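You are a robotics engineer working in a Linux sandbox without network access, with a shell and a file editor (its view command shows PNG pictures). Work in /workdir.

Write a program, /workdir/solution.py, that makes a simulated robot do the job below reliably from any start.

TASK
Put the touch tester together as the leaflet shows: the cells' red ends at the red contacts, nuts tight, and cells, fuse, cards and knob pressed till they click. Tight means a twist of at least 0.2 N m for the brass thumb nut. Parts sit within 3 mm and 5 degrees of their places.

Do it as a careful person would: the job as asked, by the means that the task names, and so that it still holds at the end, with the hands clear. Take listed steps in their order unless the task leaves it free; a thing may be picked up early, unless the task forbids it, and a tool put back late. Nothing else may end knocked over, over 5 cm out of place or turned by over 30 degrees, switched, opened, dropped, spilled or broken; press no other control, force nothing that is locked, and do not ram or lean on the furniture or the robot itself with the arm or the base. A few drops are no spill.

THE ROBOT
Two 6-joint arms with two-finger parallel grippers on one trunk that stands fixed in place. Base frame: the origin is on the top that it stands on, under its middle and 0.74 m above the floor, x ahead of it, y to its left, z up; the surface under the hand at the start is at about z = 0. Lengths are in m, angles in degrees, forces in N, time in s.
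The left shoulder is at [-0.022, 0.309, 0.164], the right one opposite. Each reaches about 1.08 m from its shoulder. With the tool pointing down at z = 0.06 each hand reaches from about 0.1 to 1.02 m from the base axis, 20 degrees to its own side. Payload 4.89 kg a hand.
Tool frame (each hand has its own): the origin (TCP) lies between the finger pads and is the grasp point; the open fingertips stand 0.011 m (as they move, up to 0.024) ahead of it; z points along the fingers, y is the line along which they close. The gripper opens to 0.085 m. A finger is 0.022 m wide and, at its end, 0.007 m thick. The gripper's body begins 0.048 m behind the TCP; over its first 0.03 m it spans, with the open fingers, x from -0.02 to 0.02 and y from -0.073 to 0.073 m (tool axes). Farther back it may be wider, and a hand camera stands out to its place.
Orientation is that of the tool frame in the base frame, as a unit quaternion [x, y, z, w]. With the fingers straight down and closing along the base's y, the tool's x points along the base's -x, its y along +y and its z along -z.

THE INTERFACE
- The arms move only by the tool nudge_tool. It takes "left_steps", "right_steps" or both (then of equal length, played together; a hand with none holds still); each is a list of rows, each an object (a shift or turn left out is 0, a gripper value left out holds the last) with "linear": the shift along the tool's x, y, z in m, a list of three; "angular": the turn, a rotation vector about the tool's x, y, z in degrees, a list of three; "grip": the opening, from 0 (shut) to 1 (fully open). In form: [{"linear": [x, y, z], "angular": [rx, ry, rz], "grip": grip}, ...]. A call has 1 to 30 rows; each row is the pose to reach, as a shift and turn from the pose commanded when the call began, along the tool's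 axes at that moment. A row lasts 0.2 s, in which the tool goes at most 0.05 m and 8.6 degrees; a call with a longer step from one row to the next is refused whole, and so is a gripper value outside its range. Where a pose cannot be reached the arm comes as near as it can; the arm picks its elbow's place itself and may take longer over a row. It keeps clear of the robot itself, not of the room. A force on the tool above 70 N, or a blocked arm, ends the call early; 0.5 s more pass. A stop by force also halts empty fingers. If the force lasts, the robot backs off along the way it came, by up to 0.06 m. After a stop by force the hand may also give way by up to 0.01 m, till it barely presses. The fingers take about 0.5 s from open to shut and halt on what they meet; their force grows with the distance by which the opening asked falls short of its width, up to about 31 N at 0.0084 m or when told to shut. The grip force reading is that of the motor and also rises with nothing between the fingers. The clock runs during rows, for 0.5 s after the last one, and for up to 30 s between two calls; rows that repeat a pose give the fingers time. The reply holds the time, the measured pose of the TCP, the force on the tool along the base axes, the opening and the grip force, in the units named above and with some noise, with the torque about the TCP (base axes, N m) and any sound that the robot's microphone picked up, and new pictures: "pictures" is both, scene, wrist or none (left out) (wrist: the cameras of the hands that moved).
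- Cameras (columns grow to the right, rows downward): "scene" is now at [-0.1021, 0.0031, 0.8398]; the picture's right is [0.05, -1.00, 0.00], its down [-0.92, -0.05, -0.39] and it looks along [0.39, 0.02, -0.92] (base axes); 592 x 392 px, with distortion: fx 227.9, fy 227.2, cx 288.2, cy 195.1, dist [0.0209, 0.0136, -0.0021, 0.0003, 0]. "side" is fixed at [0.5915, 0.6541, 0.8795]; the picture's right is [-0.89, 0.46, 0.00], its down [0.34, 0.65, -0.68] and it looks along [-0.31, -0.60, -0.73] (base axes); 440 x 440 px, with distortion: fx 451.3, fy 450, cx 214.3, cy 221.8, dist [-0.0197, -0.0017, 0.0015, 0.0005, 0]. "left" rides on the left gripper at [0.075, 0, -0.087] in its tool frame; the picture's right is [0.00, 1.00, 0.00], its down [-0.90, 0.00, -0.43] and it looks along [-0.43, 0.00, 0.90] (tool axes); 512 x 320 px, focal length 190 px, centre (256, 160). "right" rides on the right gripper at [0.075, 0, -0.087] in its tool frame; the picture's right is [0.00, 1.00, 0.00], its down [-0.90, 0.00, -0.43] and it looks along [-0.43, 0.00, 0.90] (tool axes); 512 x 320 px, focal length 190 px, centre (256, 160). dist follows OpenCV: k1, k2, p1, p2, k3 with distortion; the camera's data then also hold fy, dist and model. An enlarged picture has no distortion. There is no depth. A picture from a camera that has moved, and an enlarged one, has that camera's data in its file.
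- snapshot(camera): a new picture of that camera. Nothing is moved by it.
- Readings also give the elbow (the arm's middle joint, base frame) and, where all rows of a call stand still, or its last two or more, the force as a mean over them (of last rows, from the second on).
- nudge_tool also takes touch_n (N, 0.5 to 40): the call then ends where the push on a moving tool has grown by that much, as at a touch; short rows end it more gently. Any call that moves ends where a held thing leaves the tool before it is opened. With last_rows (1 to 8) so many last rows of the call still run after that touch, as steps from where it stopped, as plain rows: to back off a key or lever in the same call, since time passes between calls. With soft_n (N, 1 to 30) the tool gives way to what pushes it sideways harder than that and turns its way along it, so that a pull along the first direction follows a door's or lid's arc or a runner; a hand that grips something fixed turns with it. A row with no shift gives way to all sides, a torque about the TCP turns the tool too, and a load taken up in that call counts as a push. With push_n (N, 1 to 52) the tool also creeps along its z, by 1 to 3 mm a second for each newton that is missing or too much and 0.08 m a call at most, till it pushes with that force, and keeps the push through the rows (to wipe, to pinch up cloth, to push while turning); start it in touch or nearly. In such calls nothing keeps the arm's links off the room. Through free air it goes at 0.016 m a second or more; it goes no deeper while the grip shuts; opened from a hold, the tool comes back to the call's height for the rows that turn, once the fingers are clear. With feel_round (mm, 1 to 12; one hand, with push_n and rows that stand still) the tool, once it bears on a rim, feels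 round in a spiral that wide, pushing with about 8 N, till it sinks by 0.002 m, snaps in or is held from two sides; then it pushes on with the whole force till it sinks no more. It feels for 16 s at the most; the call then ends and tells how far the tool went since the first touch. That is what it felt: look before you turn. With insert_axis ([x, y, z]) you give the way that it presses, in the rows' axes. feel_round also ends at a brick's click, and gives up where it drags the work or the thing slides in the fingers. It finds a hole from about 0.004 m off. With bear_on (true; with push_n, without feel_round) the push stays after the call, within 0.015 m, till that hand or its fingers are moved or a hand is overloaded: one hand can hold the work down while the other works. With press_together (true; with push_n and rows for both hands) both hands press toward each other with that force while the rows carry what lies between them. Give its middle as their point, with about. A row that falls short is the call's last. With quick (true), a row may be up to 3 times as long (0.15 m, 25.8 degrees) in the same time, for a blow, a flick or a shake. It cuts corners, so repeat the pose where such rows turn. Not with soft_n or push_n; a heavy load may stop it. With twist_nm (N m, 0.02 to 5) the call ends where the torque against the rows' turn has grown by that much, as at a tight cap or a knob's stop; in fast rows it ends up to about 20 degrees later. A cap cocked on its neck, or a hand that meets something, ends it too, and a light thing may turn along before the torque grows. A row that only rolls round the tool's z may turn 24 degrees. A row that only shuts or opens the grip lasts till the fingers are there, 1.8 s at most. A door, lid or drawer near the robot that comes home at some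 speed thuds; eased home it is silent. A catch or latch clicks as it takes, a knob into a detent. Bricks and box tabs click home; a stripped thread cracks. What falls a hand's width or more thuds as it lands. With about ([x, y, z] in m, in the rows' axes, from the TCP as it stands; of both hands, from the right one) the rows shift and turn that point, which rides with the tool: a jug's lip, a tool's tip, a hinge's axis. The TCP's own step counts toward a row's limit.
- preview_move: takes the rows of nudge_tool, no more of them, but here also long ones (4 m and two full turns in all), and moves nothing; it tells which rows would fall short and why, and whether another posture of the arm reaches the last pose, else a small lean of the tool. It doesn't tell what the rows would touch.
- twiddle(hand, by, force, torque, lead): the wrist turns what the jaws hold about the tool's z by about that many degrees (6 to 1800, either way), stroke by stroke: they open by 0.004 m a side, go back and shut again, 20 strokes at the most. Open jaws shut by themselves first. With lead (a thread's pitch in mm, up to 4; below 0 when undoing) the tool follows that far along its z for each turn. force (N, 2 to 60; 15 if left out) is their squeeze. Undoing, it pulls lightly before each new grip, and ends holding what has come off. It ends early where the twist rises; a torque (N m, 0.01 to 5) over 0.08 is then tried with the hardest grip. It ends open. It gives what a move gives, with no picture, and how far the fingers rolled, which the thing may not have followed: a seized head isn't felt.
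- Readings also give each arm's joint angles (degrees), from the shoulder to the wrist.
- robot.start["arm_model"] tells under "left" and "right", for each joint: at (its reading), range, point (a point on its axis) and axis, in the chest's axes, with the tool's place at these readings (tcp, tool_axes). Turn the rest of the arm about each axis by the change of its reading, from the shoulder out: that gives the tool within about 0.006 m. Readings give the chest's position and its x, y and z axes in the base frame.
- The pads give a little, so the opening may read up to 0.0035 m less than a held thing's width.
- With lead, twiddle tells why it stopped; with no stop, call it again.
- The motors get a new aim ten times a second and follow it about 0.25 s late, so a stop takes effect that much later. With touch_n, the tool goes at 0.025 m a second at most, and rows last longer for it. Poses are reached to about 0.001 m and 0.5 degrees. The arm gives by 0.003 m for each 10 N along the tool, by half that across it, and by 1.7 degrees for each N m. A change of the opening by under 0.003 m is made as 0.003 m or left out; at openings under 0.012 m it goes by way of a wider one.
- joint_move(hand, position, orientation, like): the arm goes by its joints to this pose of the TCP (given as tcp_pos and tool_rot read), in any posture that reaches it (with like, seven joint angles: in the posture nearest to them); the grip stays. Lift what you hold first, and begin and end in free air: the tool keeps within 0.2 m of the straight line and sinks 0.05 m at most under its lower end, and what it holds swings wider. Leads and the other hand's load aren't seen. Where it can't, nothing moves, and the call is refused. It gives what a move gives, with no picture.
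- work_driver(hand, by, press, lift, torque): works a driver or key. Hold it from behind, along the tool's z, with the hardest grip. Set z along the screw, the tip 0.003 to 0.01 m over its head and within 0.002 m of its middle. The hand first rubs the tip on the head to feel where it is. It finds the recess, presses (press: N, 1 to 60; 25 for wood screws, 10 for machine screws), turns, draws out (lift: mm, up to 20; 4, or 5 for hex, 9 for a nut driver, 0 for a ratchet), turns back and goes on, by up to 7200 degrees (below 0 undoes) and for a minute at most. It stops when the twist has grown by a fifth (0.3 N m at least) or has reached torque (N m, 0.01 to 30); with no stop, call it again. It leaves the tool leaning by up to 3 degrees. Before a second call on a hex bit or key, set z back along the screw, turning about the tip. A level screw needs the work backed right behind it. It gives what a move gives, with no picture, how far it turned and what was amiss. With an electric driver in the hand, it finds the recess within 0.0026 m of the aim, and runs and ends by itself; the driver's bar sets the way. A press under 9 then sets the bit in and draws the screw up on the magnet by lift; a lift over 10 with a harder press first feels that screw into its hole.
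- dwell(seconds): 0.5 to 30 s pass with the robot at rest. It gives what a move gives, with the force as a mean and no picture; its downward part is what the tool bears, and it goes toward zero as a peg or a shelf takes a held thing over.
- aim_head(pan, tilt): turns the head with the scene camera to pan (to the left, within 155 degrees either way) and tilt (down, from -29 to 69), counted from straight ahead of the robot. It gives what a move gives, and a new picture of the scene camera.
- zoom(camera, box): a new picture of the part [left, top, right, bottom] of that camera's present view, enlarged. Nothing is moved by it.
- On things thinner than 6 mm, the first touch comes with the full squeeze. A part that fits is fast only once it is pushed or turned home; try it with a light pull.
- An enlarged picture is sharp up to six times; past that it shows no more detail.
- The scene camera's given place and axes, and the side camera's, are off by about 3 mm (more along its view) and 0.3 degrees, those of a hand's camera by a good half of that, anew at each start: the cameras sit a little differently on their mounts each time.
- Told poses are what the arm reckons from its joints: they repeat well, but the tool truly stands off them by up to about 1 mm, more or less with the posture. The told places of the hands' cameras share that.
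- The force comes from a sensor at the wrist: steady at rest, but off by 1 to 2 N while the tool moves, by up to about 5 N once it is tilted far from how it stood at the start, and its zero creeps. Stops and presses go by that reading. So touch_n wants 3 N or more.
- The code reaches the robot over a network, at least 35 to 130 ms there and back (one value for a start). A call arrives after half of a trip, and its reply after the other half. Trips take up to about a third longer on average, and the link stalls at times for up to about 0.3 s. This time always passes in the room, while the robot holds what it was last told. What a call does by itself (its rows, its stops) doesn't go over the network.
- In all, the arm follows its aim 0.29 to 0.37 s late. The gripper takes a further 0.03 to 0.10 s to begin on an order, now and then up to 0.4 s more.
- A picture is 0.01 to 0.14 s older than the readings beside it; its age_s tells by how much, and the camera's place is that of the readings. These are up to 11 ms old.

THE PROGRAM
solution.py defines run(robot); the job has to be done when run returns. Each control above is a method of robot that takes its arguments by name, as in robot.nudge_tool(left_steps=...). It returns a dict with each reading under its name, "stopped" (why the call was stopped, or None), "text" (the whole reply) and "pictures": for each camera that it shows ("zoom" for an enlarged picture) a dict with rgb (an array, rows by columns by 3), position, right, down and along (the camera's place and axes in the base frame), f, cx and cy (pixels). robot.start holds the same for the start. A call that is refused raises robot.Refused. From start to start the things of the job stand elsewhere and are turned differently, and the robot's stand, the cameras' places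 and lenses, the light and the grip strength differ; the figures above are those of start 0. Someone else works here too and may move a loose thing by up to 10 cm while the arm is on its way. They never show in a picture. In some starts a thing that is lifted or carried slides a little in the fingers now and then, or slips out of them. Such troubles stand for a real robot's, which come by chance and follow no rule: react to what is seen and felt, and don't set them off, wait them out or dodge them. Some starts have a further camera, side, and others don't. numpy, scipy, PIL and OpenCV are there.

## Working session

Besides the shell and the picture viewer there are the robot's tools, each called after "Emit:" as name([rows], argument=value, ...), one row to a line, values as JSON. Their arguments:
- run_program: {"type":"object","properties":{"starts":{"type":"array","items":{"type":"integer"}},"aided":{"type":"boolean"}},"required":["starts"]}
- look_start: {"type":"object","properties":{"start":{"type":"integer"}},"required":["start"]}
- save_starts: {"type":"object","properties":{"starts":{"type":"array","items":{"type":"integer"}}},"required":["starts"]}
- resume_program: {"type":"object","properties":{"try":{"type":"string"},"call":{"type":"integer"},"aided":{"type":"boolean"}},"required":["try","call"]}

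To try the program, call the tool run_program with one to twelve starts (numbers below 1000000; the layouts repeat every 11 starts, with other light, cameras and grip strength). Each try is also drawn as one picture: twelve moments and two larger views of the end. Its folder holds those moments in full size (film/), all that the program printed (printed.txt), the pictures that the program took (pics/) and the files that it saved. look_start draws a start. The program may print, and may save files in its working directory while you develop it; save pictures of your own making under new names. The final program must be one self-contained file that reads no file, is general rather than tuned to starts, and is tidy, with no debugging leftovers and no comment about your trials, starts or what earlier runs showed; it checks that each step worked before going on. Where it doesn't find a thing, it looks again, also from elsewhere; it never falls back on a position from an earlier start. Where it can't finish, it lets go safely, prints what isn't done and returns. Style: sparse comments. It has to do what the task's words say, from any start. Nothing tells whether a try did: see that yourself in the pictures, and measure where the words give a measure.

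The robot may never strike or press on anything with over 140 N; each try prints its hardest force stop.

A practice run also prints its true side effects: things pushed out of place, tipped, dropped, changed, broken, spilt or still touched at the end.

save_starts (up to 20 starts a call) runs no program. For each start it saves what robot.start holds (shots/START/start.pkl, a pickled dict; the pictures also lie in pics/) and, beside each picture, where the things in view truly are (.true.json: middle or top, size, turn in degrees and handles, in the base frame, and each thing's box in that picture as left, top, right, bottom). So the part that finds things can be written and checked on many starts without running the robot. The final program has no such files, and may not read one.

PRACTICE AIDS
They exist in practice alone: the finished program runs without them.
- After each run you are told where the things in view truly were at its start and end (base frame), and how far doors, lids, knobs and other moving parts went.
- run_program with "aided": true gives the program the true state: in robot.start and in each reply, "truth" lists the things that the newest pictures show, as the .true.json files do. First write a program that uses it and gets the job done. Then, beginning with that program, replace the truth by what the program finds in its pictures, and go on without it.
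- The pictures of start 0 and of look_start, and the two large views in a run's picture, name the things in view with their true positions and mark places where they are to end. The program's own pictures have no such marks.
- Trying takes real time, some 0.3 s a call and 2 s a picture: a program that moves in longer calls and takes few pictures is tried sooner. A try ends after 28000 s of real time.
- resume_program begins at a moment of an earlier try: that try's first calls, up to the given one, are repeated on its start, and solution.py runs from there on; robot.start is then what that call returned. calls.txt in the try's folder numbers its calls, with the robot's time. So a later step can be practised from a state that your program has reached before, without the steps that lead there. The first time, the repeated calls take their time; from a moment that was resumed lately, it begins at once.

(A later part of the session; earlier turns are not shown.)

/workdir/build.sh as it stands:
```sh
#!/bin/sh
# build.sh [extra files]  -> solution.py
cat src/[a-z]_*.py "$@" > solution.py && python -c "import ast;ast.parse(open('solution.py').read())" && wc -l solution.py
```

Emit:
run_program(starts=[128,132,133,129], aided=true)

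```text
start 128: the program ran to its end; ended at 2607 s after 1430 calls; force stops 0; side effects: none; picture: runs/056_start128/film.png
truly, at the start (base frame, m): touch tester chassis middle [0.22, 0.141, 0.026], turned -84.0 degrees; main board middle [0.124, -0.093, 0.025], turned -174.0 degrees; tester cover middle [0.297, 0.407, 0.014], turned 77.0 degrees; cell middle [0.11, -0.201, 0.009], turned 25.0 degrees; cell middle [0.249, -0.305, 0.009], turned -34.0 degrees; fuse middle [0.247, -0.076, 0.008], turned 0.0 degrees; brass thumb nut middle [0.257, 0.572, 0.007], turned 31.0 degrees; brass thumb nut middle [0.339, 0.57, 0.007], turned -79.0 degrees; round knob middle [0.382, 0.62, 0.008], turned 126.0 degrees; red model card middle [0.373, 0.02, 0.026], turned -90.0 degrees; blue model card middle [0.372, -0.076, 0.026], turned -90.0 degrees; yellow model card middle [0.372, -0.044, 0.026], turned -90.0 degrees; white model card middle [0.373, 0.051, 0.026], turned -90.0 degrees; sealed ampelvo carton middle [0.619, 0.59, 0.051], turned -88.0 degrees; sealed ampelvo carton middle [0.611, 0.46, 0.051], turned -92.0 degrees; sealed ampelvo carton middle [0.615, 0.715, 0.051], turned -90.0 degrees
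truly, at the end (base frame, m): touch tester chassis middle [0.191, 0.148, 0.026], turned -81.0 degrees; main board middle [0.22, 0.153, 0.034], turned -80.0 degrees; tester cover middle [0.191, 0.147, 0.05], turned -81.0 degrees; cell middle [0.148, 0.088, 0.021], turned -81.0 degrees; cell middle [0.131, 0.191, 0.021], turned -80.0 degrees; fuse middle [0.139, 0.14, 0.021], turned 99.0 degrees; brass thumb nut middle [0.185, 0.058, 0.046], turned -92.0 degrees; brass thumb nut middle [0.157, 0.232, 0.046], turned 176.0 degrees; round knob middle [0.231, 0.093, 0.049], turned 20.0 degrees; red model card middle [0.212, 0.202, 0.041], turned -81.0 degrees; blue model card middle [0.217, 0.174, 0.041], turned -81.0 degrees; yellow model card middle [0.221, 0.147, 0.041], turned -80.0 degrees; white model card middle [0.226, 0.118, 0.041], turned -80.0 degrees; sealed ampelvo carton middle [0.611, 0.46, 0.051], turned -92.0 degrees; sealed ampelvo carton middle [0.619, 0.59, 0.051], turned -88.0 degrees; sealed cragfil carton middle [0.623, -0.41, 0.052], turned -88.0 degrees
left 0 setbacks 5 real 2559 []

start 132: the program ran to its end; ended at 1434 s after 787 calls; force stops 0; side effects: none; picture: runs/056_start132/film.png
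truly, at the start (base frame, m): touch tester chassis middle [0.29, -0.072, 0.026], turned 2.0 degrees; main board middle [0.388, -0.285, 0.018], turned 83.0 degrees; tester cover middle [0.19, 0.16, 0.014], turned -80.0 degrees; cell middle [0.349, -0.478, 0.009], turned 29.0 degrees; cell middle [0.434, -0.414, 0.009], turned 166.0 degrees; brass thumb nut middle [0.171, 0.34, 0.007], turned 112.0 degrees; brass thumb nut middle [0.262, 0.338, 0.007], turned 140.0 degrees; round knob middle [0.218, 0.45, 0.008], turned -176.0 degrees; red model card middle [0.308, -0.242, 0.026], turned -90.0 degrees; blue model card middle [0.308, -0.338, 0.026], turned -90.0 degrees; yellow model card middle [0.308, -0.306, 0.026], turned -90.0 degrees; white model card middle [0.308, -0.211, 0.026], turned -90.0 degrees; tester leaflet middle [0.583, -0.031, 0.133], turned -81.0 degrees; sealed cragfil carton middle [0.617, -0.485, 0.052], turned -92.0 degrees; sealed cragfil carton middle [0.621, -0.355, 0.052], turned -89.0 degrees; sealed cragfil carton middle [0.623, -0.61, 0.052], turned -88.0 degrees
truly, at the end (base frame, m): touch tester chassis middle [0.259, -0.095, 0.026], turned 3.0 degrees; main board middle [0.258, -0.066, 0.034], turned 3.0 degrees; tester cover middle [0.26, -0.096, 0.05], turned 3.0 degrees; cell middle [0.21, -0.15, 0.021], turned 3.0 degrees; cell middle [0.314, -0.144, 0.021], turned 3.0 degrees; brass thumb nut middle [0.173, -0.121, 0.046], turned 150.0 degrees; brass thumb nut middle [0.348, -0.11, 0.046], turned 89.0 degrees; round knob middle [0.317, -0.062, 0.049], turned 149.0 degrees; red model card middle [0.207, -0.069, 0.041], turned 3.0 degrees; blue model card middle [0.236, -0.067, 0.041], turned 4.0 degrees; yellow model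 card middle [0.264, -0.065, 0.041], turned 3.0 degrees; white model card middle [0.291, -0.064, 0.041], turned 3.0 degrees; sealed ampelvo carton middle [0.615, 0.515, 0.051], turned -90.0 degrees; sealed cragfil carton middle [0.617, -0.485, 0.052], turned -92.0 degrees; sealed cragfil carton middle [0.623, -0.61, 0.052], turned -88.0 degrees; cell rest middle [0.253, -0.425, 0.007], turned -90.0 degrees
left 0 setbacks 0 real 1519 []

start 133: the program ran to its end; ended at 2070 s after 1215 calls; force stops 0; side effects: none; picture: runs/056_start133/film.png
truly, at the start (base frame, m): touch tester chassis middle [0.218, 0.006, 0.026], turned -18.0 degrees; main board middle [0.04, -0.215, 0.028], turned -3.0 degrees; tester cover middle [0.219, 0.249, 0.014], turned -88.0 degrees; cell middle [0.288, -0.458, 0.009], turned -126.0 degrees; cell middle [0.345, -0.406, 0.009], turned 40.0 degrees; fuse middle [0.362, -0.248, 0.003], turned 127.0 degrees; brass thumb nut middle [0.289, 0.418, 0.007], turned -91.0 degrees; brass thumb nut middle [0.24, 0.515, 0.007], turned -4.0 degrees; round knob middle [0.349, 0.426, 0.008], turned -157.0 degrees; red model card middle [0.247, -0.183, 0.026], turned -87.0 degrees; blue model card middle [0.252, -0.279, 0.026], turned -87.0 degrees; yellow model card middle [0.25, -0.247, 0.026], turned -87.0 degrees; white model card middle [0.246, -0.152, 0.026], turned -87.0 degrees; tester leaflet middle [0.514, 0.011, 0.133], turned -104.0 degrees; sealed cragfil carton middle [0.571, -0.305, 0.052], turned -89.0 degrees; sealed ampelvo carton middle [0.561, 0.31, 0.051], turned -92.0 degrees
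truly, at the end (base frame, m): touch tester chassis middle [0.208, -0.017, 0.026], turned -20.0 degrees; main board middle [0.218, 0.011, 0.034], turned -20.0 degrees; tester cover middle [0.209, -0.017, 0.05], turned -19.0 degrees; cell middle [0.24, -0.083, 0.021], turned -19.0 degrees; cell middle [0.142, -0.048, 0.021], turned -20.0 degrees; fuse middle [0.191, -0.066, 0.021], turned 161.0 degrees; brass thumb nut middle [0.285, -0.065, 0.046], turned -174.0 degrees; brass thumb nut middle [0.119, -0.006, 0.046], turned -126.0 degrees; round knob middle [0.275, -0.009, 0.049], turned 126.0 degrees; red model card middle [0.171, 0.028, 0.041], turned -20.0 degrees; blue model card middle [0.197, 0.019, 0.041], turned -19.0 degrees; yellow model card middle [0.224, 0.009, 0.041], turned -20.0 degrees; white model card middle [0.25, 0.0, 0.041], turned -20.0 degrees; sealed ampelvo carton middle [0.565, 0.565, 0.051], turned -90.0 degrees; sealed cragfil carton middle [0.573, -0.56, 0.052], turned -88.0 degrees; sealed ampelvo carton middle [0.569, 0.44, 0.051], turned -88.0 degrees
left 0 setbacks 2 real 2159 []

start 129: the program ran to its end; ended at 1769 s after 1009 calls; force stops 0; side effects: none; picture: runs/056_start129/film.png
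truly, at the start (base frame, m): touch tester chassis middle [0.229, 0.039, 0.026], turned -10.0 degrees; main board middle [0.096, -0.174, 0.02], turned 118.0 degrees; tester cover middle [0.234, 0.28, 0.014], turned -94.0 degrees; cell middle [0.401, -0.417, 0.009], turned -133.0 degrees; cell middle [0.416, -0.243, 0.009], turned 23.0 degrees; fuse middle [0.383, -0.155, 0.003], turned -159.0 degrees; brass thumb nut middle [0.243, 0.55, 0.007], turned -168.0 degrees; round knob middle [0.161, 0.482, 0.008], turned 78.0 degrees; red model card middle [0.308, -0.142, 0.026], turned -90.0 degrees; blue model card middle [0.308, -0.238, 0.026], turned -90.0 degrees; yellow model card middle [0.308, -0.206, 0.026], turned -90.0 degrees; white model card middle [0.308, -0.111, 0.026], turned -90.0 degrees; tester leaflet middle [0.56, 0.04, 0.133], turned -78.0 degrees; sealed cragfil carton middle [0.617, -0.385, 0.052], turned -92.0 degrees; sealed cragfil carton middle [0.621, -0.255, 0.052], turned -89.0 degrees; sealed cragfil carton middle [0.623, -0.51, 0.052], turned -88.0 degrees
truly, at the end (base frame, m): touch tester chassis middle [0.213, 0.06, 0.026], turned -11.0 degrees; main board middle [0.219, 0.089, 0.034], turned -11.0 degrees; tester cover middle [0.213, 0.059, 0.05], turned -11.0 degrees; cell middle [0.254, -0.001, 0.021], turned -11.0 degrees; cell middle [0.152, 0.018, 0.021], turned -11.0 degrees; fuse middle [0.203, 0.009, 0.021], turned 169.0 degrees; brass thumb nut middle [0.123, 0.057, 0.046], turned 91.0 degrees; brass thumb nut middle [0.296, 0.023, 0.046], turned 76.0 degrees; round knob middle [0.277, 0.077, 0.049], turned 76.0 degrees; red model card middle [0.169, 0.098, 0.041], turned -11.0 degrees; blue model card middle [0.197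, 0.093, 0.041], turned -11.0 degrees; yellow model card middle [0.224, 0.088, 0.041], turned -11.0 degrees; white model card middle [0.252, 0.082, 0.041], turned -11.0 degrees; sealed ampelvo carton middle [0.619, 0.49, 0.051], turned -88.0 degrees; sealed cragfil carton middle [0.623, -0.51, 0.052], turned -88.0 degrees; sealed ampelvo carton middle [0.615, 0.615, 0.051], turned -90.0 degrees
left 0 setbacks 4 real 1800 []
```

```bash
cd /workdir && for s in 128 132 133 129; do echo == $s; grep -E "^(DRAG|CROWD|Trying)" runs/056_start$s/log.txt | cut -c1-200; done; ./build.sh; cp solution.py sol_057.py
```

```text
== 128
CROWD 38 ease here 150
DRAG from [219.9 140.2   0. ] [  0.  -0. -84.] to [172.1 163.5   0. ] [  0.  -0. -84.] got [173.9 158.8   0. ] [  0.   -0.  -84.8] true [([174.0, 160.0, 26.0], -85.0, 0)] ease 0
DRAG from [173.9 158.8   0. ] [  0.   -0.  -84.8] to [204.2 141.3   0. ] [  0.   -0.  -84.8] got [200.7 145.1   0. ] [ -0.    0.  -85.6] true [([201.0, 146.0, 26.0], -86.0, 0)] ease 0
DRAG from [200.7 145.1   0. ] [ -0.    0.  -85.6] to [204.2 141.3   0. ] [  0.   -0.  -84.8] got [201.8 144.    0. ] [  0.   -0.  -86.3] true [([202.0, 145.0, 26.0], -86.0, 0)] ease 45
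Trying again: the board is no longer where it was.
Trying again: the fingers met something beside the fuse.
Trying again: the fingers met something beside the fuse.
Trying again: the fingers met something beside the fuse.
Trying again: the fingers met something beside the fuse.
== 132
CROWD 35 ease here 150
DRAG from [290.6 -72.3   0. ] [-0.   0.   2.4] to [ 258.6 -104.7    0. ] [-0.   0.   2.4] got [260.5 -97.2   0. ] [ 0.  -0.   3.6] true [([260.0, -97.0, 26.0], 4.0, 0)] ease 150
== 133
CROWD 33 ease here 45
DRAG from [217.6   6.8   0. ] [  0.    0.  -17.7] to [172.1 -19.5   0. ] [  0.    0.  -17.7] got [179.  -18.7   0. ] [  0.    0.  -18.9] true [([179.0, -19.0, 26.0], -19.0, 0)] ease 0
DRAG from [179.  -18.7   0. ] [  0.    0.  -18.9] to [214.  -18.7   0. ] [  0.    0.  -18.9] got [209.3 -20.6   0. ] [  0.    0.  -18.6] true [([209.0, -21.0, 26.0], -18.0, 0)] ease 0
DRAG from [209.3 -20.6   0. ] [  0.    0.  -18.6] to [214.  -18.7   0. ] [  0.    0.  -18.9] got [210.6 -20.4   0. ] [  0.    0.  -18.1] true [([210.0, -20.0, 26.0], -18.0, 0)] ease 45
Trying again: there is no way to the board.
Trying again: there is no way to the board.
== 129
CROWD 40 ease here 150
DRAG from [228.5  38.4   0. ] [ -0.    0.  -10.4] to [180.7  61.7   0. ] [ -0.    0.  -10.4] got [182.5  59.9   0. ] [  0.   -0.  -10.8] true [([183.0, 60.0, 26.0], -11.0, 0)] ease 45
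DRAG from [182.5  59.9   0. ] [  0.   -0.  -10.8] to [217.5  59.9   0. ] [  0.   -0.  -10.8] got [212.7  57.7   0. ] [  0.    0.  -10.5] true [([213.0, 58.0, 26.0], -11.0, 0)] ease 150
Trying again: the fuse does not seem to sit in its seat.
Trying again: the fuse did not come between the pads.
Trying again: the fuse did not come between the pads.
Trying again: there is no way to the nut.
2566 solution.py
```

Emit:
run_program(starts=[136,137,138,139,140,141,142,143,144,145,146,147])

```text
start 136: the program ran to its end; ended at 1550 s after 767 calls; force stops 0; side effects: none; picture: runs/057_start136/film.png
truly, at the start (base frame, m): touch tester chassis middle [0.306, -0.057, 0.026], turned 178.0 degrees; main board middle [0.068, -0.134, 0.028], turned -146.0 degrees; tester cover middle [0.199, 0.223, 0.014], turned -171.0 degrees; cell middle [0.303, -0.42, 0.013], turned -3.0 degrees; cell middle [0.402, -0.4, 0.009], turned 12.0 degrees; fuse middle [0.357, -0.266, 0.003], turned -152.0 degrees; brass thumb nut middle [0.194, 0.394, 0.007], turned -33.0 degrees; brass thumb nut middle [0.319, 0.423, 0.007], turned -95.0 degrees; round knob middle [0.403, 0.342, 0.008], turned 100.0 degrees; red model card middle [0.3, -0.245, 0.026], turned -94.0 degrees; blue model card middle [0.294, -0.34, 0.026], turned -94.0 degrees; yellow model card middle [0.296, -0.309, 0.026], turned -94.0 degrees; white model card middle [0.302, -0.214, 0.026], turned -94.0 degrees; sealed cragfil carton middle [0.617, -0.485, 0.052], turned -93.0 degrees; sealed cragfil carton middle [0.621, -0.355, 0.052], turned -89.0 degrees; tester leaflet middle [0.592, -0.062, 0.133], turned -84.0 degrees
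truly, at the end (base frame, m): touch tester chassis middle [0.306, -0.055, 0.026], turned 177.0 degrees; main board middle [0.304, -0.085, 0.034], turned 177.0 degrees; tester cover middle [0.305, -0.055, 0.05], turned 177.0 degrees; cell middle [0.257, -0.001, 0.021], turned 177.0 degrees; cell middle [0.36, -0.006, 0.021], turned 178.0 degrees; fuse middle [0.308, -0.003, 0.021], turned -2.0 degrees; brass thumb nut middle [0.395, -0.039, 0.046], turned -80.0 degrees; brass thumb nut middle [0.219, -0.031, 0.046], turned 177.0 degrees; round knob middle [0.244, -0.082, 0.049], turned 72.0 degrees; red model card middle [0.354, -0.087, 0.041], turned -3.0 degrees; blue model card middle [0.326, -0.086, 0.041], turned -3.0 degrees; yellow model card middle [0.298, -0.085, 0.041], turned -3.0 degrees; white model card middle [0.27, -0.083, 0.041], turned -3.0 degrees; sealed ampelvo carton middle [0.615, 0.515, 0.051], turned -90.0 degrees; sealed cragfil carton middle [0.617, -0.485, 0.052], turned -93.0 degrees; cell rest middle [0.287, -0.417, 0.007], turned -96.0 degrees
Trying again: the fingers met something beside the cell.

start 137: the program ran to its end; ended at 1597 s after 899 calls; force stops 0; side effects: none; picture: runs/057_start137/film.png
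truly, at the start (base frame, m): touch tester chassis middle [0.175, -0.152, 0.026], turned -168.0 degrees; main board middle [0.199, -0.512, 0.031], turned 4.0 degrees; tester cover middle [0.244, 0.132, 0.014], turned -102.0 degrees; cell middle [0.231, -0.612, 0.009], turned 132.0 degrees; cell middle [0.336, -0.578, 0.009], turned 18.0 degrees; fuse middle [0.347, -0.464, 0.003], turned -13.0 degrees; brass thumb nut middle [0.071, 0.237, 0.007], turned 60.0 degrees; brass thumb nut middle [0.32, 0.313, 0.007], turned 165.0 degrees; round knob middle [0.383, 0.223, 0.008], turned 109.0 degrees; red model card middle [0.362, -0.235, 0.026], turned -88.0 degrees; blue model card middle [0.365, -0.331, 0.026], turned -88.0 degrees; yellow model card middle [0.364, -0.299, 0.026], turned -88.0 degrees; white model card middle [0.36, -0.204, 0.026], turned -88.0 degrees; tester leaflet middle [0.531, -0.146, 0.133], turned -88.0 degrees; sealed cragfil carton middle [0.621, -0.455, 0.052], turned -89.0 degrees; sealed cragfil carton middle [0.617, -0.585, 0.052], turned -92.0 degrees
truly, at the end (base frame, m): touch tester chassis middle [0.175, -0.153, 0.026], turned -167.0 degrees; main board middle [0.182, -0.182, 0.034], turned -167.0 degrees; tester cover middle [0.175, -0.152, 0.05], turned -167.0 degrees; cell middle [0.112, -0.114, 0.021], turned -167.0 degrees; cell middle [0.214, -0.091, 0.021], turned -167.0 degrees; fuse middle [0.163, -0.102, 0.021], turned 13.0 degrees; brass thumb nut middle [0.256, -0.114, 0.046], turned -109.0 degrees; brass thumb nut middle [0.084, -0.153, 0.046], turned 51.0 degrees; round knob middle [0.123, -0.196, 0.049], turned 78.0 degrees; red model card middle [0.231, -0.171, 0.041], turned 13.0 degrees; blue model card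 middle [0.203, -0.178, 0.041], turned 13.0 degrees; yellow model card middle [0.176, -0.184, 0.041], turned 13.0 degrees; white model card middle [0.149, -0.19, 0.041], turned 13.0 degrees; sealed cragfil carton middle [0.617, -0.585, 0.052], turned -92.0 degrees; sealed cragfil carton middle [0.621, -0.455, 0.052], turned -89.0 degrees; sealed ampelvo carton middle [0.615, 0.415, 0.051], turned -90.0 degrees
Trying again: the left arm was stopped on its way: stopped in row 10 (left hand): the held thing left the tool; the commanded pose is now the measured one.
Trying again: the fingers met something beside the fuse.
Trying again: the nut slipped out of the fingers.

start 138: the program ran to its end; ended at 1347 s after 734 calls; force stops 0; side effects: none; picture: runs/057_start138/film.png
truly, at the start (base frame, m): touch tester chassis middle [0.296, -0.053, 0.026], turned -100.0 degrees; main board middle [0.087, -0.216, 0.031], turned -170.0 degrees; tester cover middle [0.329, 0.231, 0.014], turned 90.0 degrees; cell middle [0.355, -0.543, 0.009], turned -104.0 degrees; cell middle [0.428, -0.395, 0.009], turned 78.0 degrees; fuse middle [0.385, -0.245, 0.003], turned 77.0 degrees; brass thumb nut middle [0.096, 0.298, 0.007], turned 39.0 degrees; brass thumb nut middle [0.173, 0.187, 0.007], turned -100.0 degrees; round knob middle [0.192, 0.453, 0.008], turned 48.0 degrees; red model card middle [0.308, -0.242, 0.026], turned -90.0 degrees; blue model card middle [0.308, -0.338, 0.026], turned -90.0 degrees; yellow model card middle [0.308, -0.306, 0.026], turned -90.0 degrees; white model card middle [0.308, -0.211, 0.026], turned -90.0 degrees; tester leaflet middle [0.588, -0.051, 0.133], turned -87.0 degrees; sealed cragfil carton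 middle [0.617, -0.485, 0.052], turned -92.0 degrees; sealed cragfil carton middle [0.623, -0.61, 0.052], turned -88.0 degrees
truly, at the end (base frame, m): touch tester chassis middle [0.295, -0.052, 0.026], turned -99.0 degrees; main board middle [0.325, -0.057, 0.034], turned -100.0 degrees; tester cover middle [0.296, -0.052, 0.05], turned -99.0 degrees; cell middle [0.253, 0.008, 0.021], turned -99.0 degrees; cell middle [0.235, -0.095, 0.021], turned -99.0 degrees; fuse middle [0.244, -0.044, 0.021], turned 80.0 degrees; brass thumb nut middle [0.261, -0.136, 0.046], turned 28.0 degrees; brass thumb nut middle [0.29, 0.038, 0.046], turned -119.0 degrees; round knob middle [0.315, -0.116, 0.049], turned -31.0 degrees; red model card middle [0.333, -0.007, 0.041], turned -100.0 degrees; blue model card middle [0.329, -0.035, 0.041], turned -99.0 degrees; yellow model card middle [0.324, -0.062, 0.041], turned -100.0 degrees; white model card middle [0.319, -0.09, 0.041], turned -99.0 degrees; sealed ampelvo carton middle [0.615, 0.515, 0.051], turned -90.0 degrees; sealed cragfil carton middle [0.617, -0.485, 0.052], turned -92.0 degrees; sealed cragfil carton middle [0.623, -0.61, 0.052], turned -88.0 degrees

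start 139: the program ran to its end; ended at 1649 s after 851 calls; force stops 0; side effects: none; picture: runs/057_start139/film.png
truly, at the start (base frame, m): touch tester chassis middle [0.22, 0.141, 0.026], turned -84.0 degrees; main board middle [0.124, -0.093, 0.025], turned -174.0 degrees; tester cover middle [0.297, 0.407, 0.014], turned 77.0 degrees; cell middle [0.11, -0.201, 0.009], turned 25.0 degrees; cell middle [0.249, -0.305, 0.009], turned -34.0 degrees; fuse middle [0.247, -0.076, 0.008], turned 0.0 degrees; brass thumb nut middle [0.257, 0.572, 0.007], turned 31.0 degrees; brass thumb nut middle [0.339, 0.57, 0.007], turned -79.0 degrees; round knob middle [0.382, 0.62, 0.008], turned 126.0 degrees; red model card middle [0.373, 0.02, 0.026], turned -90.0 degrees; blue model card middle [0.372, -0.076, 0.026], turned -90.0 degrees; yellow model card middle [0.372, -0.044, 0.026], turned -90.0 degrees; white model card middle [0.373, 0.051, 0.026], turned -90.0 degrees; tester leaflet middle [0.531, 0.162, 0.133], turned -87.0 degrees; slotted card holder middle [0.372, -0.013, 0.009], turned -90.0 degrees; sealed cragfil carton middle [0.621, -0.155, 0.052], turned -89.0 degrees
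truly, at the end (base frame, m): touch tester chassis middle [0.218, 0.142, 0.026], turned -84.0 degrees; main board middle [0.248, 0.146, 0.034], turned -84.0 degrees; tester cover middle [0.217, 0.142, 0.05], turned -84.0 degrees; cell middle [0.172, 0.085, 0.021], turned -83.0 degrees; fuse middle [0.166, 0.136, 0.021], turned -83.0 degrees; brass thumb nut middle [0.208, 0.052, 0.046], turned -98.0 degrees; brass thumb nut middle [0.188, 0.227, 0.046], turned 169.0 degrees; round knob middle [0.254, 0.086, 0.049], turned 2.0 degrees; red model card middle [0.242, 0.196, 0.041], turned -83.0 degrees; blue model card middle [0.245, 0.168, 0.041], turned -84.0 degrees; yellow model card middle [0.248, 0.14, 0.041], turned -84.0 degrees; white model card middle [0.251, 0.112, 0.041], turned -84.0 degrees; sealed ampelvo carton middle [0.611, 0.46, 0.051], turned -92.0 degrees; sealed ampelvo carton middle [0.619, 0.59, 0.051], turned -88.0 degrees; sealed cragfil carton middle [0.623, -0.41, 0.052], turned -88.0 degrees; sealed ampelvo carton middle [0.615, 0.715, 0.051], turned -90.0 degrees
Trying again: the board is no longer where it was.
Trying again: the fingers met something beside the fuse.

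start 140: the program ran to its end; ended at 1629 s after 922 calls; force stops 0; side effects: none; picture: runs/057_start140/film.png
truly, at the start (base frame, m): touch tester chassis middle [0.229, 0.039, 0.026], turned -10.0 degrees; main board middle [0.096, -0.174, 0.02], turned 117.0 degrees; tester cover middle [0.234, 0.279, 0.014], turned -94.0 degrees; cell middle [0.401, -0.417, 0.009], turned -133.0 degrees; cell middle [0.416, -0.243, 0.009], turned 23.0 degrees; fuse middle [0.383, -0.155, 0.003], turned -159.0 degrees; brass thumb nut middle [0.01, 0.276, 0.007], turned 50.0 degrees; brass thumb nut middle [0.243, 0.55, 0.007], turned -168.0 degrees; round knob middle [0.161, 0.482, 0.008], turned 78.0 degrees; red model card middle [0.308, -0.143, 0.026], turned -90.0 degrees; blue model card middle [0.308, -0.239, 0.026], turned -90.0 degrees; yellow model card middle [0.308, -0.207, 0.026], turned -90.0 degrees; white model card middle [0.308, -0.111, 0.026], turned -90.0 degrees; sealed cragfil carton middle [0.621, -0.255, 0.052], turned -89.0 degrees; sealed cragfil carton middle [0.617, -0.385, 0.052], turned -93.0 degrees; tester leaflet middle [0.56, 0.04, 0.133], turned -78.0 degrees
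truly, at the end (base frame, m): touch tester chassis middle [0.24, 0.005, 0.026], turned -30.0 degrees; main board middle [0.255, 0.031, 0.034], turned -29.0 degrees; tester cover middle [0.24, 0.005, 0.05], turned -29.0 degrees; cell middle [0.259, -0.066, 0.021], turned -30.0 degrees; cell middle [0.169, -0.015, 0.021], turned -30.0 degrees; fuse middle [0.214, -0.04, 0.021], turned -30.0 degrees; brass thumb nut middle [0.153, 0.031, 0.046], turned 86.0 degrees; brass thumb nut middle [0.306, -0.056, 0.046], turned 71.0 degrees; red model card middle [0.211, 0.055, 0.041], turned -29.0 degrees; blue model card middle [0.236, 0.041, 0.041], turned -29.0 degrees; yellow model card middle [0.26, 0.028, 0.041], turned -29.0 degrees; white model card middle [0.284, 0.014, 0.041], turned -29.0 degrees; sealed ampelvo carton middle [0.619, 0.49, 0.051], turned -88.0 degrees; sealed cragfil carton middle [0.623, -0.51, 0.052], turned -88.0 degrees; sealed ampelvo carton middle [0.615, 0.615, 0.051], turned -90.0 degrees; sealed cragfil carton middle [0.617, -0.385, 0.052], turned -93.0 degrees
Trying again: the tester is no longer where it was.
Trying again: there is no way to the nut.

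start 141: the program ran to its end; ended at 1498 s after 833 calls; force stops 0; side effects: none; picture: runs/057_start141/film.png
truly, at the start (base frame, m): touch tester chassis middle [0.257, 0.155, 0.026], turned 81.0 degrees; main board middle [0.142, -0.101, 0.026], turned -10.0 degrees; tester cover middle [0.247, 0.406, 0.014], turned -96.0 degrees; cell middle [0.126, -0.243, 0.013], turned -18.0 degrees; cell middle [0.47, -0.149, 0.009], turned 165.0 degrees; fuse middle [0.378, -0.039, 0.003], turned 79.0 degrees; brass thumb nut middle [0.217, 0.6, 0.007], turned -49.0 degrees; brass thumb nut middle [0.465, 0.462, 0.007], turned -16.0 degrees; round knob middle [0.323, 0.587, 0.008], turned -56.0 degrees; red model card middle [0.308, -0.038, 0.026], turned -84.0 degrees; blue model card middle [0.318, -0.134, 0.026], turned -84.0 degrees; yellow model card middle [0.315, -0.102, 0.026], turned -84.0 degrees; white model card middle [0.305, -0.007, 0.026], turned -84.0 degrees; tester leaflet middle [0.559, 0.165, 0.133], turned -94.0 degrees; sealed ampelvo carton middle [0.615, 0.715, 0.051], turned -90.0 degrees; sealed cragfil carton middle [0.621, -0.155, 0.052], turned -89.0 degrees
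truly, at the end (base frame, m): touch tester chassis middle [0.255, 0.157, 0.026], turned 81.0 degrees; main board middle [0.225, 0.162, 0.034], turned 81.0 degrees; tester cover middle [0.256, 0.157, 0.05], turned 81.0 degrees; cell middle [0.314, 0.2, 0.021], turned 81.0 degrees; cell middle [0.298, 0.097, 0.021], turned 81.0 degrees; fuse middle [0.306, 0.149, 0.021], turned 81.0 degrees; brass thumb nut middle [0.261, 0.067, 0.046], turned -176.0 degrees; brass thumb nut middle [0.288, 0.24, 0.046], turned -89.0 degrees; round knob middle [0.234, 0.221, 0.049], turned 163.0 degrees; red model card middle [0.218, 0.112, 0.041], turned -99.0 degrees; blue model card middle [0.222, 0.14, 0.041], turned -99.0 degrees; yellow model card middle [0.226, 0.168, 0.041], turned -99.0 degrees; white model card middle [0.231, 0.196, 0.041], turned -99.0 degrees; sealed ampelvo carton middle [0.611, 0.46, 0.051], turned -92.0 degrees; sealed ampelvo carton middle [0.619, 0.59, 0.051], turned -88.0 degrees; sealed cragfil carton middle [0.623, -0.41, 0.052], turned -88.0 degrees
Trying again: the nut did not come between the pads.

start 142: the program ran to its end; ended at 1496 s after 780 calls; force stops 0; side effects: none; picture: runs/057_start142/film.png
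truly, at the start (base frame, m): touch tester chassis middle [0.295, -0.161, 0.026], turned -94.0 degrees; main board middle [0.069, -0.584, 0.02], turned 84.0 degrees; tester cover middle [0.224, 0.131, 0.014], turned -110.0 degrees; cell middle [0.301, -0.588, 0.009], turned -41.0 degrees; cell middle [0.471, -0.497, 0.009], turned 83.0 degrees; fuse middle [0.386, -0.306, 0.003], turned -26.0 degrees; brass thumb nut middle [0.209, 0.341, 0.007], turned -160.0 degrees; brass thumb nut middle [0.46, 0.211, 0.007], turned -62.0 degrees; round knob middle [0.168, 0.292, 0.008], turned 54.0 degrees; red model card middle [0.304, -0.35, 0.026], turned -91.0 degrees; blue model card middle [0.303, -0.446, 0.026], turned -91.0 degrees; yellow model card middle [0.304, -0.414, 0.026], turned -91.0 degrees; white model card middle [0.304, -0.319, 0.026], turned -91.0 degrees; tester leaflet middle [0.553, -0.156, 0.133], turned -79.0 degrees; sealed cragfil carton middle [0.621, -0.455, 0.052], turned -89.0 degrees; slotted card holder middle [0.304, -0.382, 0.009], turned -91.0 degrees
truly, at the end (base frame, m): touch tester chassis middle [0.293, -0.16, 0.026], turned -94.0 degrees; main board middle [0.322, -0.162, 0.034], turned -94.0 degrees; tester cover middle [0.293, -0.16, 0.05], turned -94.0 degrees; cell middle [0.244, -0.105, 0.021], turned -94.0 degrees; cell middle [0.237, -0.208, 0.021], turned -94.0 degrees; fuse middle [0.241, -0.156, 0.021], turned -94.0 degrees; brass thumb nut middle [0.267, -0.246, 0.046], turned -114.0 degrees; brass thumb nut middle [0.279, -0.071, 0.046], turned -115.0 degrees; round knob middle [0.318, -0.222, 0.049], turned 165.0 degrees; red model card middle [0.325, -0.112, 0.041], turned -94.0 degrees; blue model card middle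 [0.324, -0.14, 0.041], turned -94.0 degrees; yellow model card middle [0.322, -0.168, 0.041], turned -94.0 degrees; white model card middle [0.32, -0.196, 0.041], turned -94.0 degrees; sealed cragfil carton middle [0.617, -0.585, 0.052], turned -93.0 degrees; sealed cragfil carton middle [0.621, -0.455, 0.052], turned -89.0 degrees; slotted card holder middle [0.304, -0.381, 0.009], turned -90.0 degrees
Trying again: the nut slipped out of the fingers.

start 143: the program ran to its end; ended at 1477 s after 836 calls; force stops 0; side effects: none; picture: runs/057_start143/film.png
truly, at the start (base frame, m): touch tester chassis middle [0.29, -0.072, 0.026], turned 2.0 degrees; main board middle [0.388, -0.285, 0.018], turned 83.0 degrees; tester cover middle [0.19, 0.16, 0.014], turned -80.0 degrees; cell middle [0.349, -0.478, 0.009], turned 29.0 degrees; cell middle [0.434, -0.414, 0.009], turned 166.0 degrees; brass thumb nut middle [0.171, 0.34, 0.007], turned 112.0 degrees; brass thumb nut middle [0.262, 0.338, 0.007], turned 140.0 degrees; round knob middle [0.218, 0.45, 0.008], turned -176.0 degrees; red model card middle [0.308, -0.242, 0.026], turned -90.0 degrees; blue model card middle [0.308, -0.338, 0.026], turned -90.0 degrees; yellow model card middle [0.308, -0.306, 0.026], turned -90.0 degrees; white model card middle [0.308, -0.211, 0.026], turned -90.0 degrees; tester leaflet middle [0.583, -0.031, 0.133], turned -81.0 degrees; sealed cragfil carton middle [0.617, -0.485, 0.052], turned -92.0 degrees; sealed cragfil carton middle [0.623, -0.61, 0.052], turned -88.0 degrees; cell rest middle [0.253, -0.425, 0.007], turned -90.0 degrees
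truly, at the end (base frame, m): touch tester chassis middle [0.29, -0.071, 0.026], turned 2.0 degrees; main board middle [0.288, -0.041, 0.034], turned 2.0 degrees; tester cover middle [0.289, -0.071, 0.05], turned 3.0 degrees; cell middle [0.344, -0.12, 0.021], turned 2.0 degrees; cell middle [0.24, -0.125, 0.021], turned 3.0 degrees; brass thumb nut middle [0.202, -0.094, 0.046], turned 90.0 degrees; brass thumb nut middle [0.378, -0.087, 0.046], turned 88.0 degrees; round knob middle [0.348, -0.038, 0.049], turned 150.0 degrees; red model card middle [0.238, -0.042, 0.041], turned 2.0 degrees; blue model card middle [0.266, -0.041, 0.041], turned 2.0 degrees; yellow model card middle [0.294, -0.04, 0.041], turned 2.0 degrees; white model card middle [0.321, -0.039, 0.041], turned 2.0 degrees; sealed ampelvo carton middle [0.615, 0.515, 0.051], turned -90.0 degrees; sealed cragfil carton middle [0.617, -0.485, 0.052], turned -92.0 degrees; sealed cragfil carton middle [0.623, -0.61, 0.052], turned -88.0 degrees; cell rest middle [0.253, -0.425, 0.007], turned -90.0 degrees
Trying again: the right arm was stopped on its way: stopped in row 11 (right hand): the held thing left the tool; the commanded pose is now the measured one.
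Trying again: the right arm was stopped on its way: stopped in row 4 (right hand): the held thing left the tool; the commanded pose is now the measured one.
Trying again: the right arm was stopped on its way: stopped in row 24 (right hand): the held thing left the tool; the commanded pose is now the measured one.

start 144: the program ran to its end; ended at 1420 s after 732 calls; force stops 0; side effects: none; picture: runs/057_start144/film.png
truly, at the start (base frame, m): touch tester chassis middle [0.218, 0.006, 0.026], turned -18.0 degrees; main board middle [0.04, -0.215, 0.028], turned -3.0 degrees; tester cover middle [0.218, 0.249, 0.014], turned -88.0 degrees; cell middle [0.288, -0.458, 0.009], turned -126.0 degrees; cell middle [0.345, -0.406, 0.009], turned 40.0 degrees; fuse middle [0.362, -0.248, 0.003], turned 127.0 degrees; brass thumb nut middle [0.288, 0.418, 0.007], turned -91.0 degrees; brass thumb nut middle [0.24, 0.515, 0.007], turned -4.0 degrees; round knob middle [0.349, 0.426, 0.008], turned -157.0 degrees; red model card middle [0.247, -0.183, 0.026], turned -87.0 degrees; blue model card middle [0.252, -0.278, 0.026], turned -87.0 degrees; yellow model card middle [0.25, -0.246, 0.026], turned -87.0 degrees; white model card middle [0.246, -0.151, 0.026], turned -87.0 degrees; sealed cragfil carton middle [0.571, -0.305, 0.052], turned -89.0 degrees; sealed cragfil carton middle [0.567, -0.435, 0.052], turned -92.0 degrees; tester leaflet middle [0.514, 0.012, 0.133], turned -104.0 degrees
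truly, at the end (base frame, m): touch tester chassis middle [0.218, 0.008, 0.026], turned -18.0 degrees; tester cover middle [0.218, 0.007, 0.05], turned -18.0 degrees; cell middle [0.152, -0.025, 0.021], turned -18.0 degrees; cell middle [0.251, -0.058, 0.021], turned -19.0 degrees; brass thumb nut middle [0.128, 0.016, 0.046], turned -166.0 degrees; brass thumb nut middle [0.295, -0.039, 0.046], turned -110.0 degrees; round knob middle [0.284, 0.018, 0.049], turned 129.0 degrees; red model card middle [0.179, 0.052, 0.041], turned -18.0 degrees; blue model card middle [0.206, 0.043, 0.041], turned -18.0 degrees; yellow model card middle [0.233, 0.035, 0.041], turned -18.0 degrees; white model card middle [0.259, 0.026, 0.041], turned -18.0 degrees; sealed ampelvo carton middle [0.565, 0.565, 0.051], turned -90.0 degrees; sealed cragfil carton middle [0.573, -0.56, 0.052], turned -88.0 degrees; sealed ampelvo carton middle [0.569, 0.44, 0.051], turned -88.0 degrees; sealed cragfil carton middle [0.567, -0.435, 0.052], turned -92.0 degrees; sealed ampelvo carton middle [0.561, 0.31, 0.051], turned -91.0 degrees
Trying again: there is no way to the board.
Trying again: there is no way to the board.

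start 145: the program ran to its end; ended at 1338 s after 727 calls; force stops 0; side effects: none; picture: runs/057_start145/film.png
truly, at the start (base frame, m): touch tester chassis middle [0.308, 0.058, 0.026], turned -82.0 degrees; main board middle [0.083, -0.174, 0.026], turned -84.0 degrees; tester cover middle [0.309, 0.31, 0.014], turned -7.0 degrees; cell middle [0.16, -0.343, 0.009], turned 65.0 degrees; cell middle [0.254, -0.208, 0.009], turned 116.0 degrees; fuse middle [0.293, -0.132, 0.003], turned -85.0 degrees; brass thumb nut middle [0.355, 0.555, 0.007], turned 74.0 degrees; brass thumb nut middle [0.376, 0.473, 0.007], turned 126.0 degrees; round knob middle [0.199, 0.441, 0.008], turned -107.0 degrees; red model card middle [0.387, -0.147, 0.026], turned -82.0 degrees; blue model card middle [0.401, -0.242, 0.026], turned -82.0 degrees; yellow model card middle [0.396, -0.21, 0.026], turned -82.0 degrees; white model card middle [0.382, -0.116, 0.026], turned -82.0 degrees; sealed cragfil carton middle [0.621, -0.255, 0.052], turned -89.0 degrees; sealed ampelvo carton middle [0.611, 0.36, 0.051], turned -92.0 degrees; tester leaflet middle [0.559, 0.029, 0.133], turned -94.0 degrees
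truly, at the end (base frame, m): touch tester chassis middle [0.306, 0.06, 0.026], turned -82.0 degrees; main board middle [0.336, 0.064, 0.034], turned -82.0 degrees; tester cover middle [0.306, 0.06, 0.05], turned -82.0 degrees; cell middle [0.248, 0.104, 0.021], turned -82.0 degrees; cell middle [0.262, 0.001, 0.021], turned -82.0 degrees; fuse middle [0.255, 0.052, 0.021], turned -82.0 degrees; brass thumb nut middle [0.299, -0.03, 0.046], turned -40.0 degrees; brass thumb nut middle [0.274, 0.144, 0.046], turned 36.0 degrees; round knob middle [0.344, 0.005, 0.049], turned -167.0 degrees; red model card middle [0.329, 0.114, 0.041], turned -82.0 degrees; blue model card middle [0.333, 0.086, 0.041], turned -82.0 degrees; yellow model card middle [0.337, 0.058, 0.041], turned -82.0 degrees; white model card middle [0.341, 0.03, 0.041], turned -82.0 degrees; sealed ampelvo carton middle [0.619, 0.49, 0.051], turned -88.0 degrees; sealed cragfil carton middle [0.623, -0.51, 0.052], turned -88.0 degrees; sealed ampelvo carton middle [0.615, 0.615, 0.051], turned -90.0 degrees

start 146: the program ran to its end; ended at 1448 s after 806 calls; force stops 0; side effects: none; picture: runs/057_start146/film.png
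truly, at the start (base frame, m): touch tester chassis middle [0.3, 0.01, 0.026], turned -91.0 degrees; main board middle [0.111, -0.165, 0.018], turned -88.0 degrees; tester cover middle [0.329, 0.267, 0.014], turned -13.0 degrees; cell middle [0.189, -0.377, 0.009], turned 67.0 degrees; cell middle [0.323, -0.445, 0.011], turned -66.0 degrees; fuse middle [0.434, -0.132, 0.003], turned 59.0 degrees; brass thumb nut middle [0.062, 0.19, 0.007], turned 105.0 degrees; brass thumb nut middle [0.22, 0.449, 0.007], turned 23.0 degrees; round knob middle [0.116, 0.317, 0.008], turned 15.0 degrees; red model card middle [0.322, -0.204, 0.026], turned -88.0 degrees; blue model card middle [0.326, -0.3, 0.026], turned -88.0 degrees; yellow model card middle [0.324, -0.268, 0.026], turned -88.0 degrees; white model card middle [0.32, -0.173, 0.026], turned -88.0 degrees; sealed cragfil carton middle [0.617, -0.435, 0.052], turned -92.0 degrees; sealed cragfil carton middle [0.623, -0.56, 0.052], turned -88.0 degrees; tester leaflet middle [0.574, -0.006, 0.133], turned -89.0 degrees
truly, at the end (base frame, m): touch tester chassis middle [0.298, 0.011, 0.026], turned -91.0 degrees; main board middle [0.328, 0.01, 0.034], turned -91.0 degrees; tester cover middle [0.298, 0.011, 0.05], turned -91.0 degrees; cell middle [0.245, -0.04, 0.021], turned -91.0 degrees; fuse middle [0.246, 0.012, 0.021], turned -91.0 degrees; brass thumb nut middle [0.28, 0.099, 0.046], turned 144.0 degrees; brass thumb nut middle [0.277, -0.077, 0.046], turned -81.0 degrees; round knob middle [0.327, -0.05, 0.049], turned 11.0 degrees; red model card middle [0.329, 0.06, 0.041], turned -91.0 degrees; blue model card middle [0.328, 0.033, 0.041], turned -91.0 degrees; yellow model card middle [0.328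, 0.004, 0.041], turned -91.0 degrees; white model card middle [0.327, -0.024, 0.041], turned -91.0 degrees; sealed ampelvo carton middle [0.615, 0.565, 0.051], turned -90.0 degrees; cell rest middle [0.362, -0.388, 0.007], turned -81.0 degrees; sealed cragfil carton middle [0.623, -0.56, 0.052], turned -88.0 degrees; sealed ampelvo carton middle [0.619, 0.44, 0.051], turned -88.0 degrees
Trying again: the nut did not come between the pads.
Trying again: there is no way to the nut.

start 147: the program ran to its end; ended at 1570 s after 948 calls; force stops 0; side effects: none; picture: runs/057_start147/film.png
truly, at the start (base frame, m): touch tester chassis middle [0.306, -0.057, 0.026], turned 178.0 degrees; main board middle [0.068, -0.134, 0.028], turned -146.0 degrees; tester cover middle [0.199, 0.223, 0.014], turned -171.0 degrees; cell middle [0.303, -0.42, 0.013], turned -3.0 degrees; cell middle [0.402, -0.4, 0.009], turned 12.0 degrees; fuse middle [0.357, -0.266, 0.003], turned -152.0 degrees; brass thumb nut middle [0.194, 0.394, 0.007], turned -33.0 degrees; brass thumb nut middle [0.319, 0.423, 0.007], turned -95.0 degrees; round knob middle [0.403, 0.342, 0.008], turned 100.0 degrees; red model card middle [0.3, -0.245, 0.026], turned -94.0 degrees; blue model card middle [0.294, -0.34, 0.026], turned -94.0 degrees; yellow model card middle [0.296, -0.309, 0.026], turned -94.0 degrees; white model card middle [0.302, -0.214, 0.026], turned -94.0 degrees; tester leaflet middle [0.592, -0.062, 0.133], turned -84.0 degrees; sealed cragfil carton middle [0.617, -0.485, 0.052], turned -93.0 degrees; sealed cragfil carton middle [0.621, -0.355, 0.052], turned -89.0 degrees
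truly, at the end (base frame, m): touch tester chassis middle [0.305, -0.056, 0.026], turned 177.0 degrees; main board middle [0.304, -0.086, 0.034], turned 177.0 degrees; tester cover middle [0.306, -0.057, 0.05], turned 177.0 degrees; cell middle [0.256, -0.001, 0.021], turned 177.0 degrees; cell middle [0.36, -0.006, 0.021], turned 177.0 degrees; fuse middle [0.308, -0.004, 0.021], turned 177.0 degrees; brass thumb nut middle [0.394, -0.04, 0.046], turned -81.0 degrees; brass thumb nut middle [0.219, -0.032, 0.046], turned -173.0 degrees; round knob middle [0.245, -0.083, 0.049], turned 63.0 degrees; red model card middle [0.355, -0.088, 0.041], turned -2.0 degrees; blue model card middle [0.327, -0.087, 0.041], turned -3.0 degrees; yellow model card middle [0.299, -0.086, 0.041], turned -3.0 degrees; white model card middle [0.271, -0.084, 0.041], turned -3.0 degrees; sealed ampelvo carton middle [0.615, 0.515, 0.051], turned -90.0 degrees; sealed cragfil carton middle [0.617, -0.485, 0.052], turned -93.0 degrees; cell rest middle [0.287, -0.417, 0.007], turned -96.0 degrees
Trying again: the fingers met something beside the cell.
Trying again: the right arm was stopped on its way: stopped in row 1 (right hand): the held thing left the tool; the commanded pose is now the measured one.
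Trying again: the right arm was stopped on its way: stopped in row 8 (right hand): the held thing left the tool; the commanded pose is now the measured one.
Trying again: the left arm was stopped on its way: stopped in row 4 (left hand): the held thing left the tool; the commanded pose is now the measured one.
Trying again: the knob is no longer where it was.
Trying again: the knob is no longer where it was.
Trying again: the knob is no longer where it was.
Trying again: the knob is no longer where it was.
```

```bash
cd /workdir && python exp/check.py 057 "136 0.306 -0.055 177; 137 0.175 -0.153 -167; 138 0.295 -0.052 -99; 139 0.218 0.142 -84; 140 0.24 0.005 -30; 141 0.255 0.157 81; 142 0.293 -0.16 -94; 143 0.29 -0.071 2; 144 0.218 0.008 -18; 145 0.306 0.06 -82; 146 0.298 0.011 -91; 147 0.305 -0.056 177"
```

```text
136 ['293', '342', '345', '349', '360']
137 ['264', '321', '426', '430', '434', '444']
138 ['231', '242', '289', '292', '297', '308']
139 ['278', '421', '425', '439']
140 ['182', '389', '395']
141 ['255', '313', '316', '320', '331']
142 ['259', '270', '320', '324', '338']
143 ['418', '421', '436']
144 ['268', '315', '318', '334']
145 ['236', '247', '302', '305', '319']
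146 ['252', '298', '302', '319']
147 ['405', '416', '462', '465', '469', '481']
```

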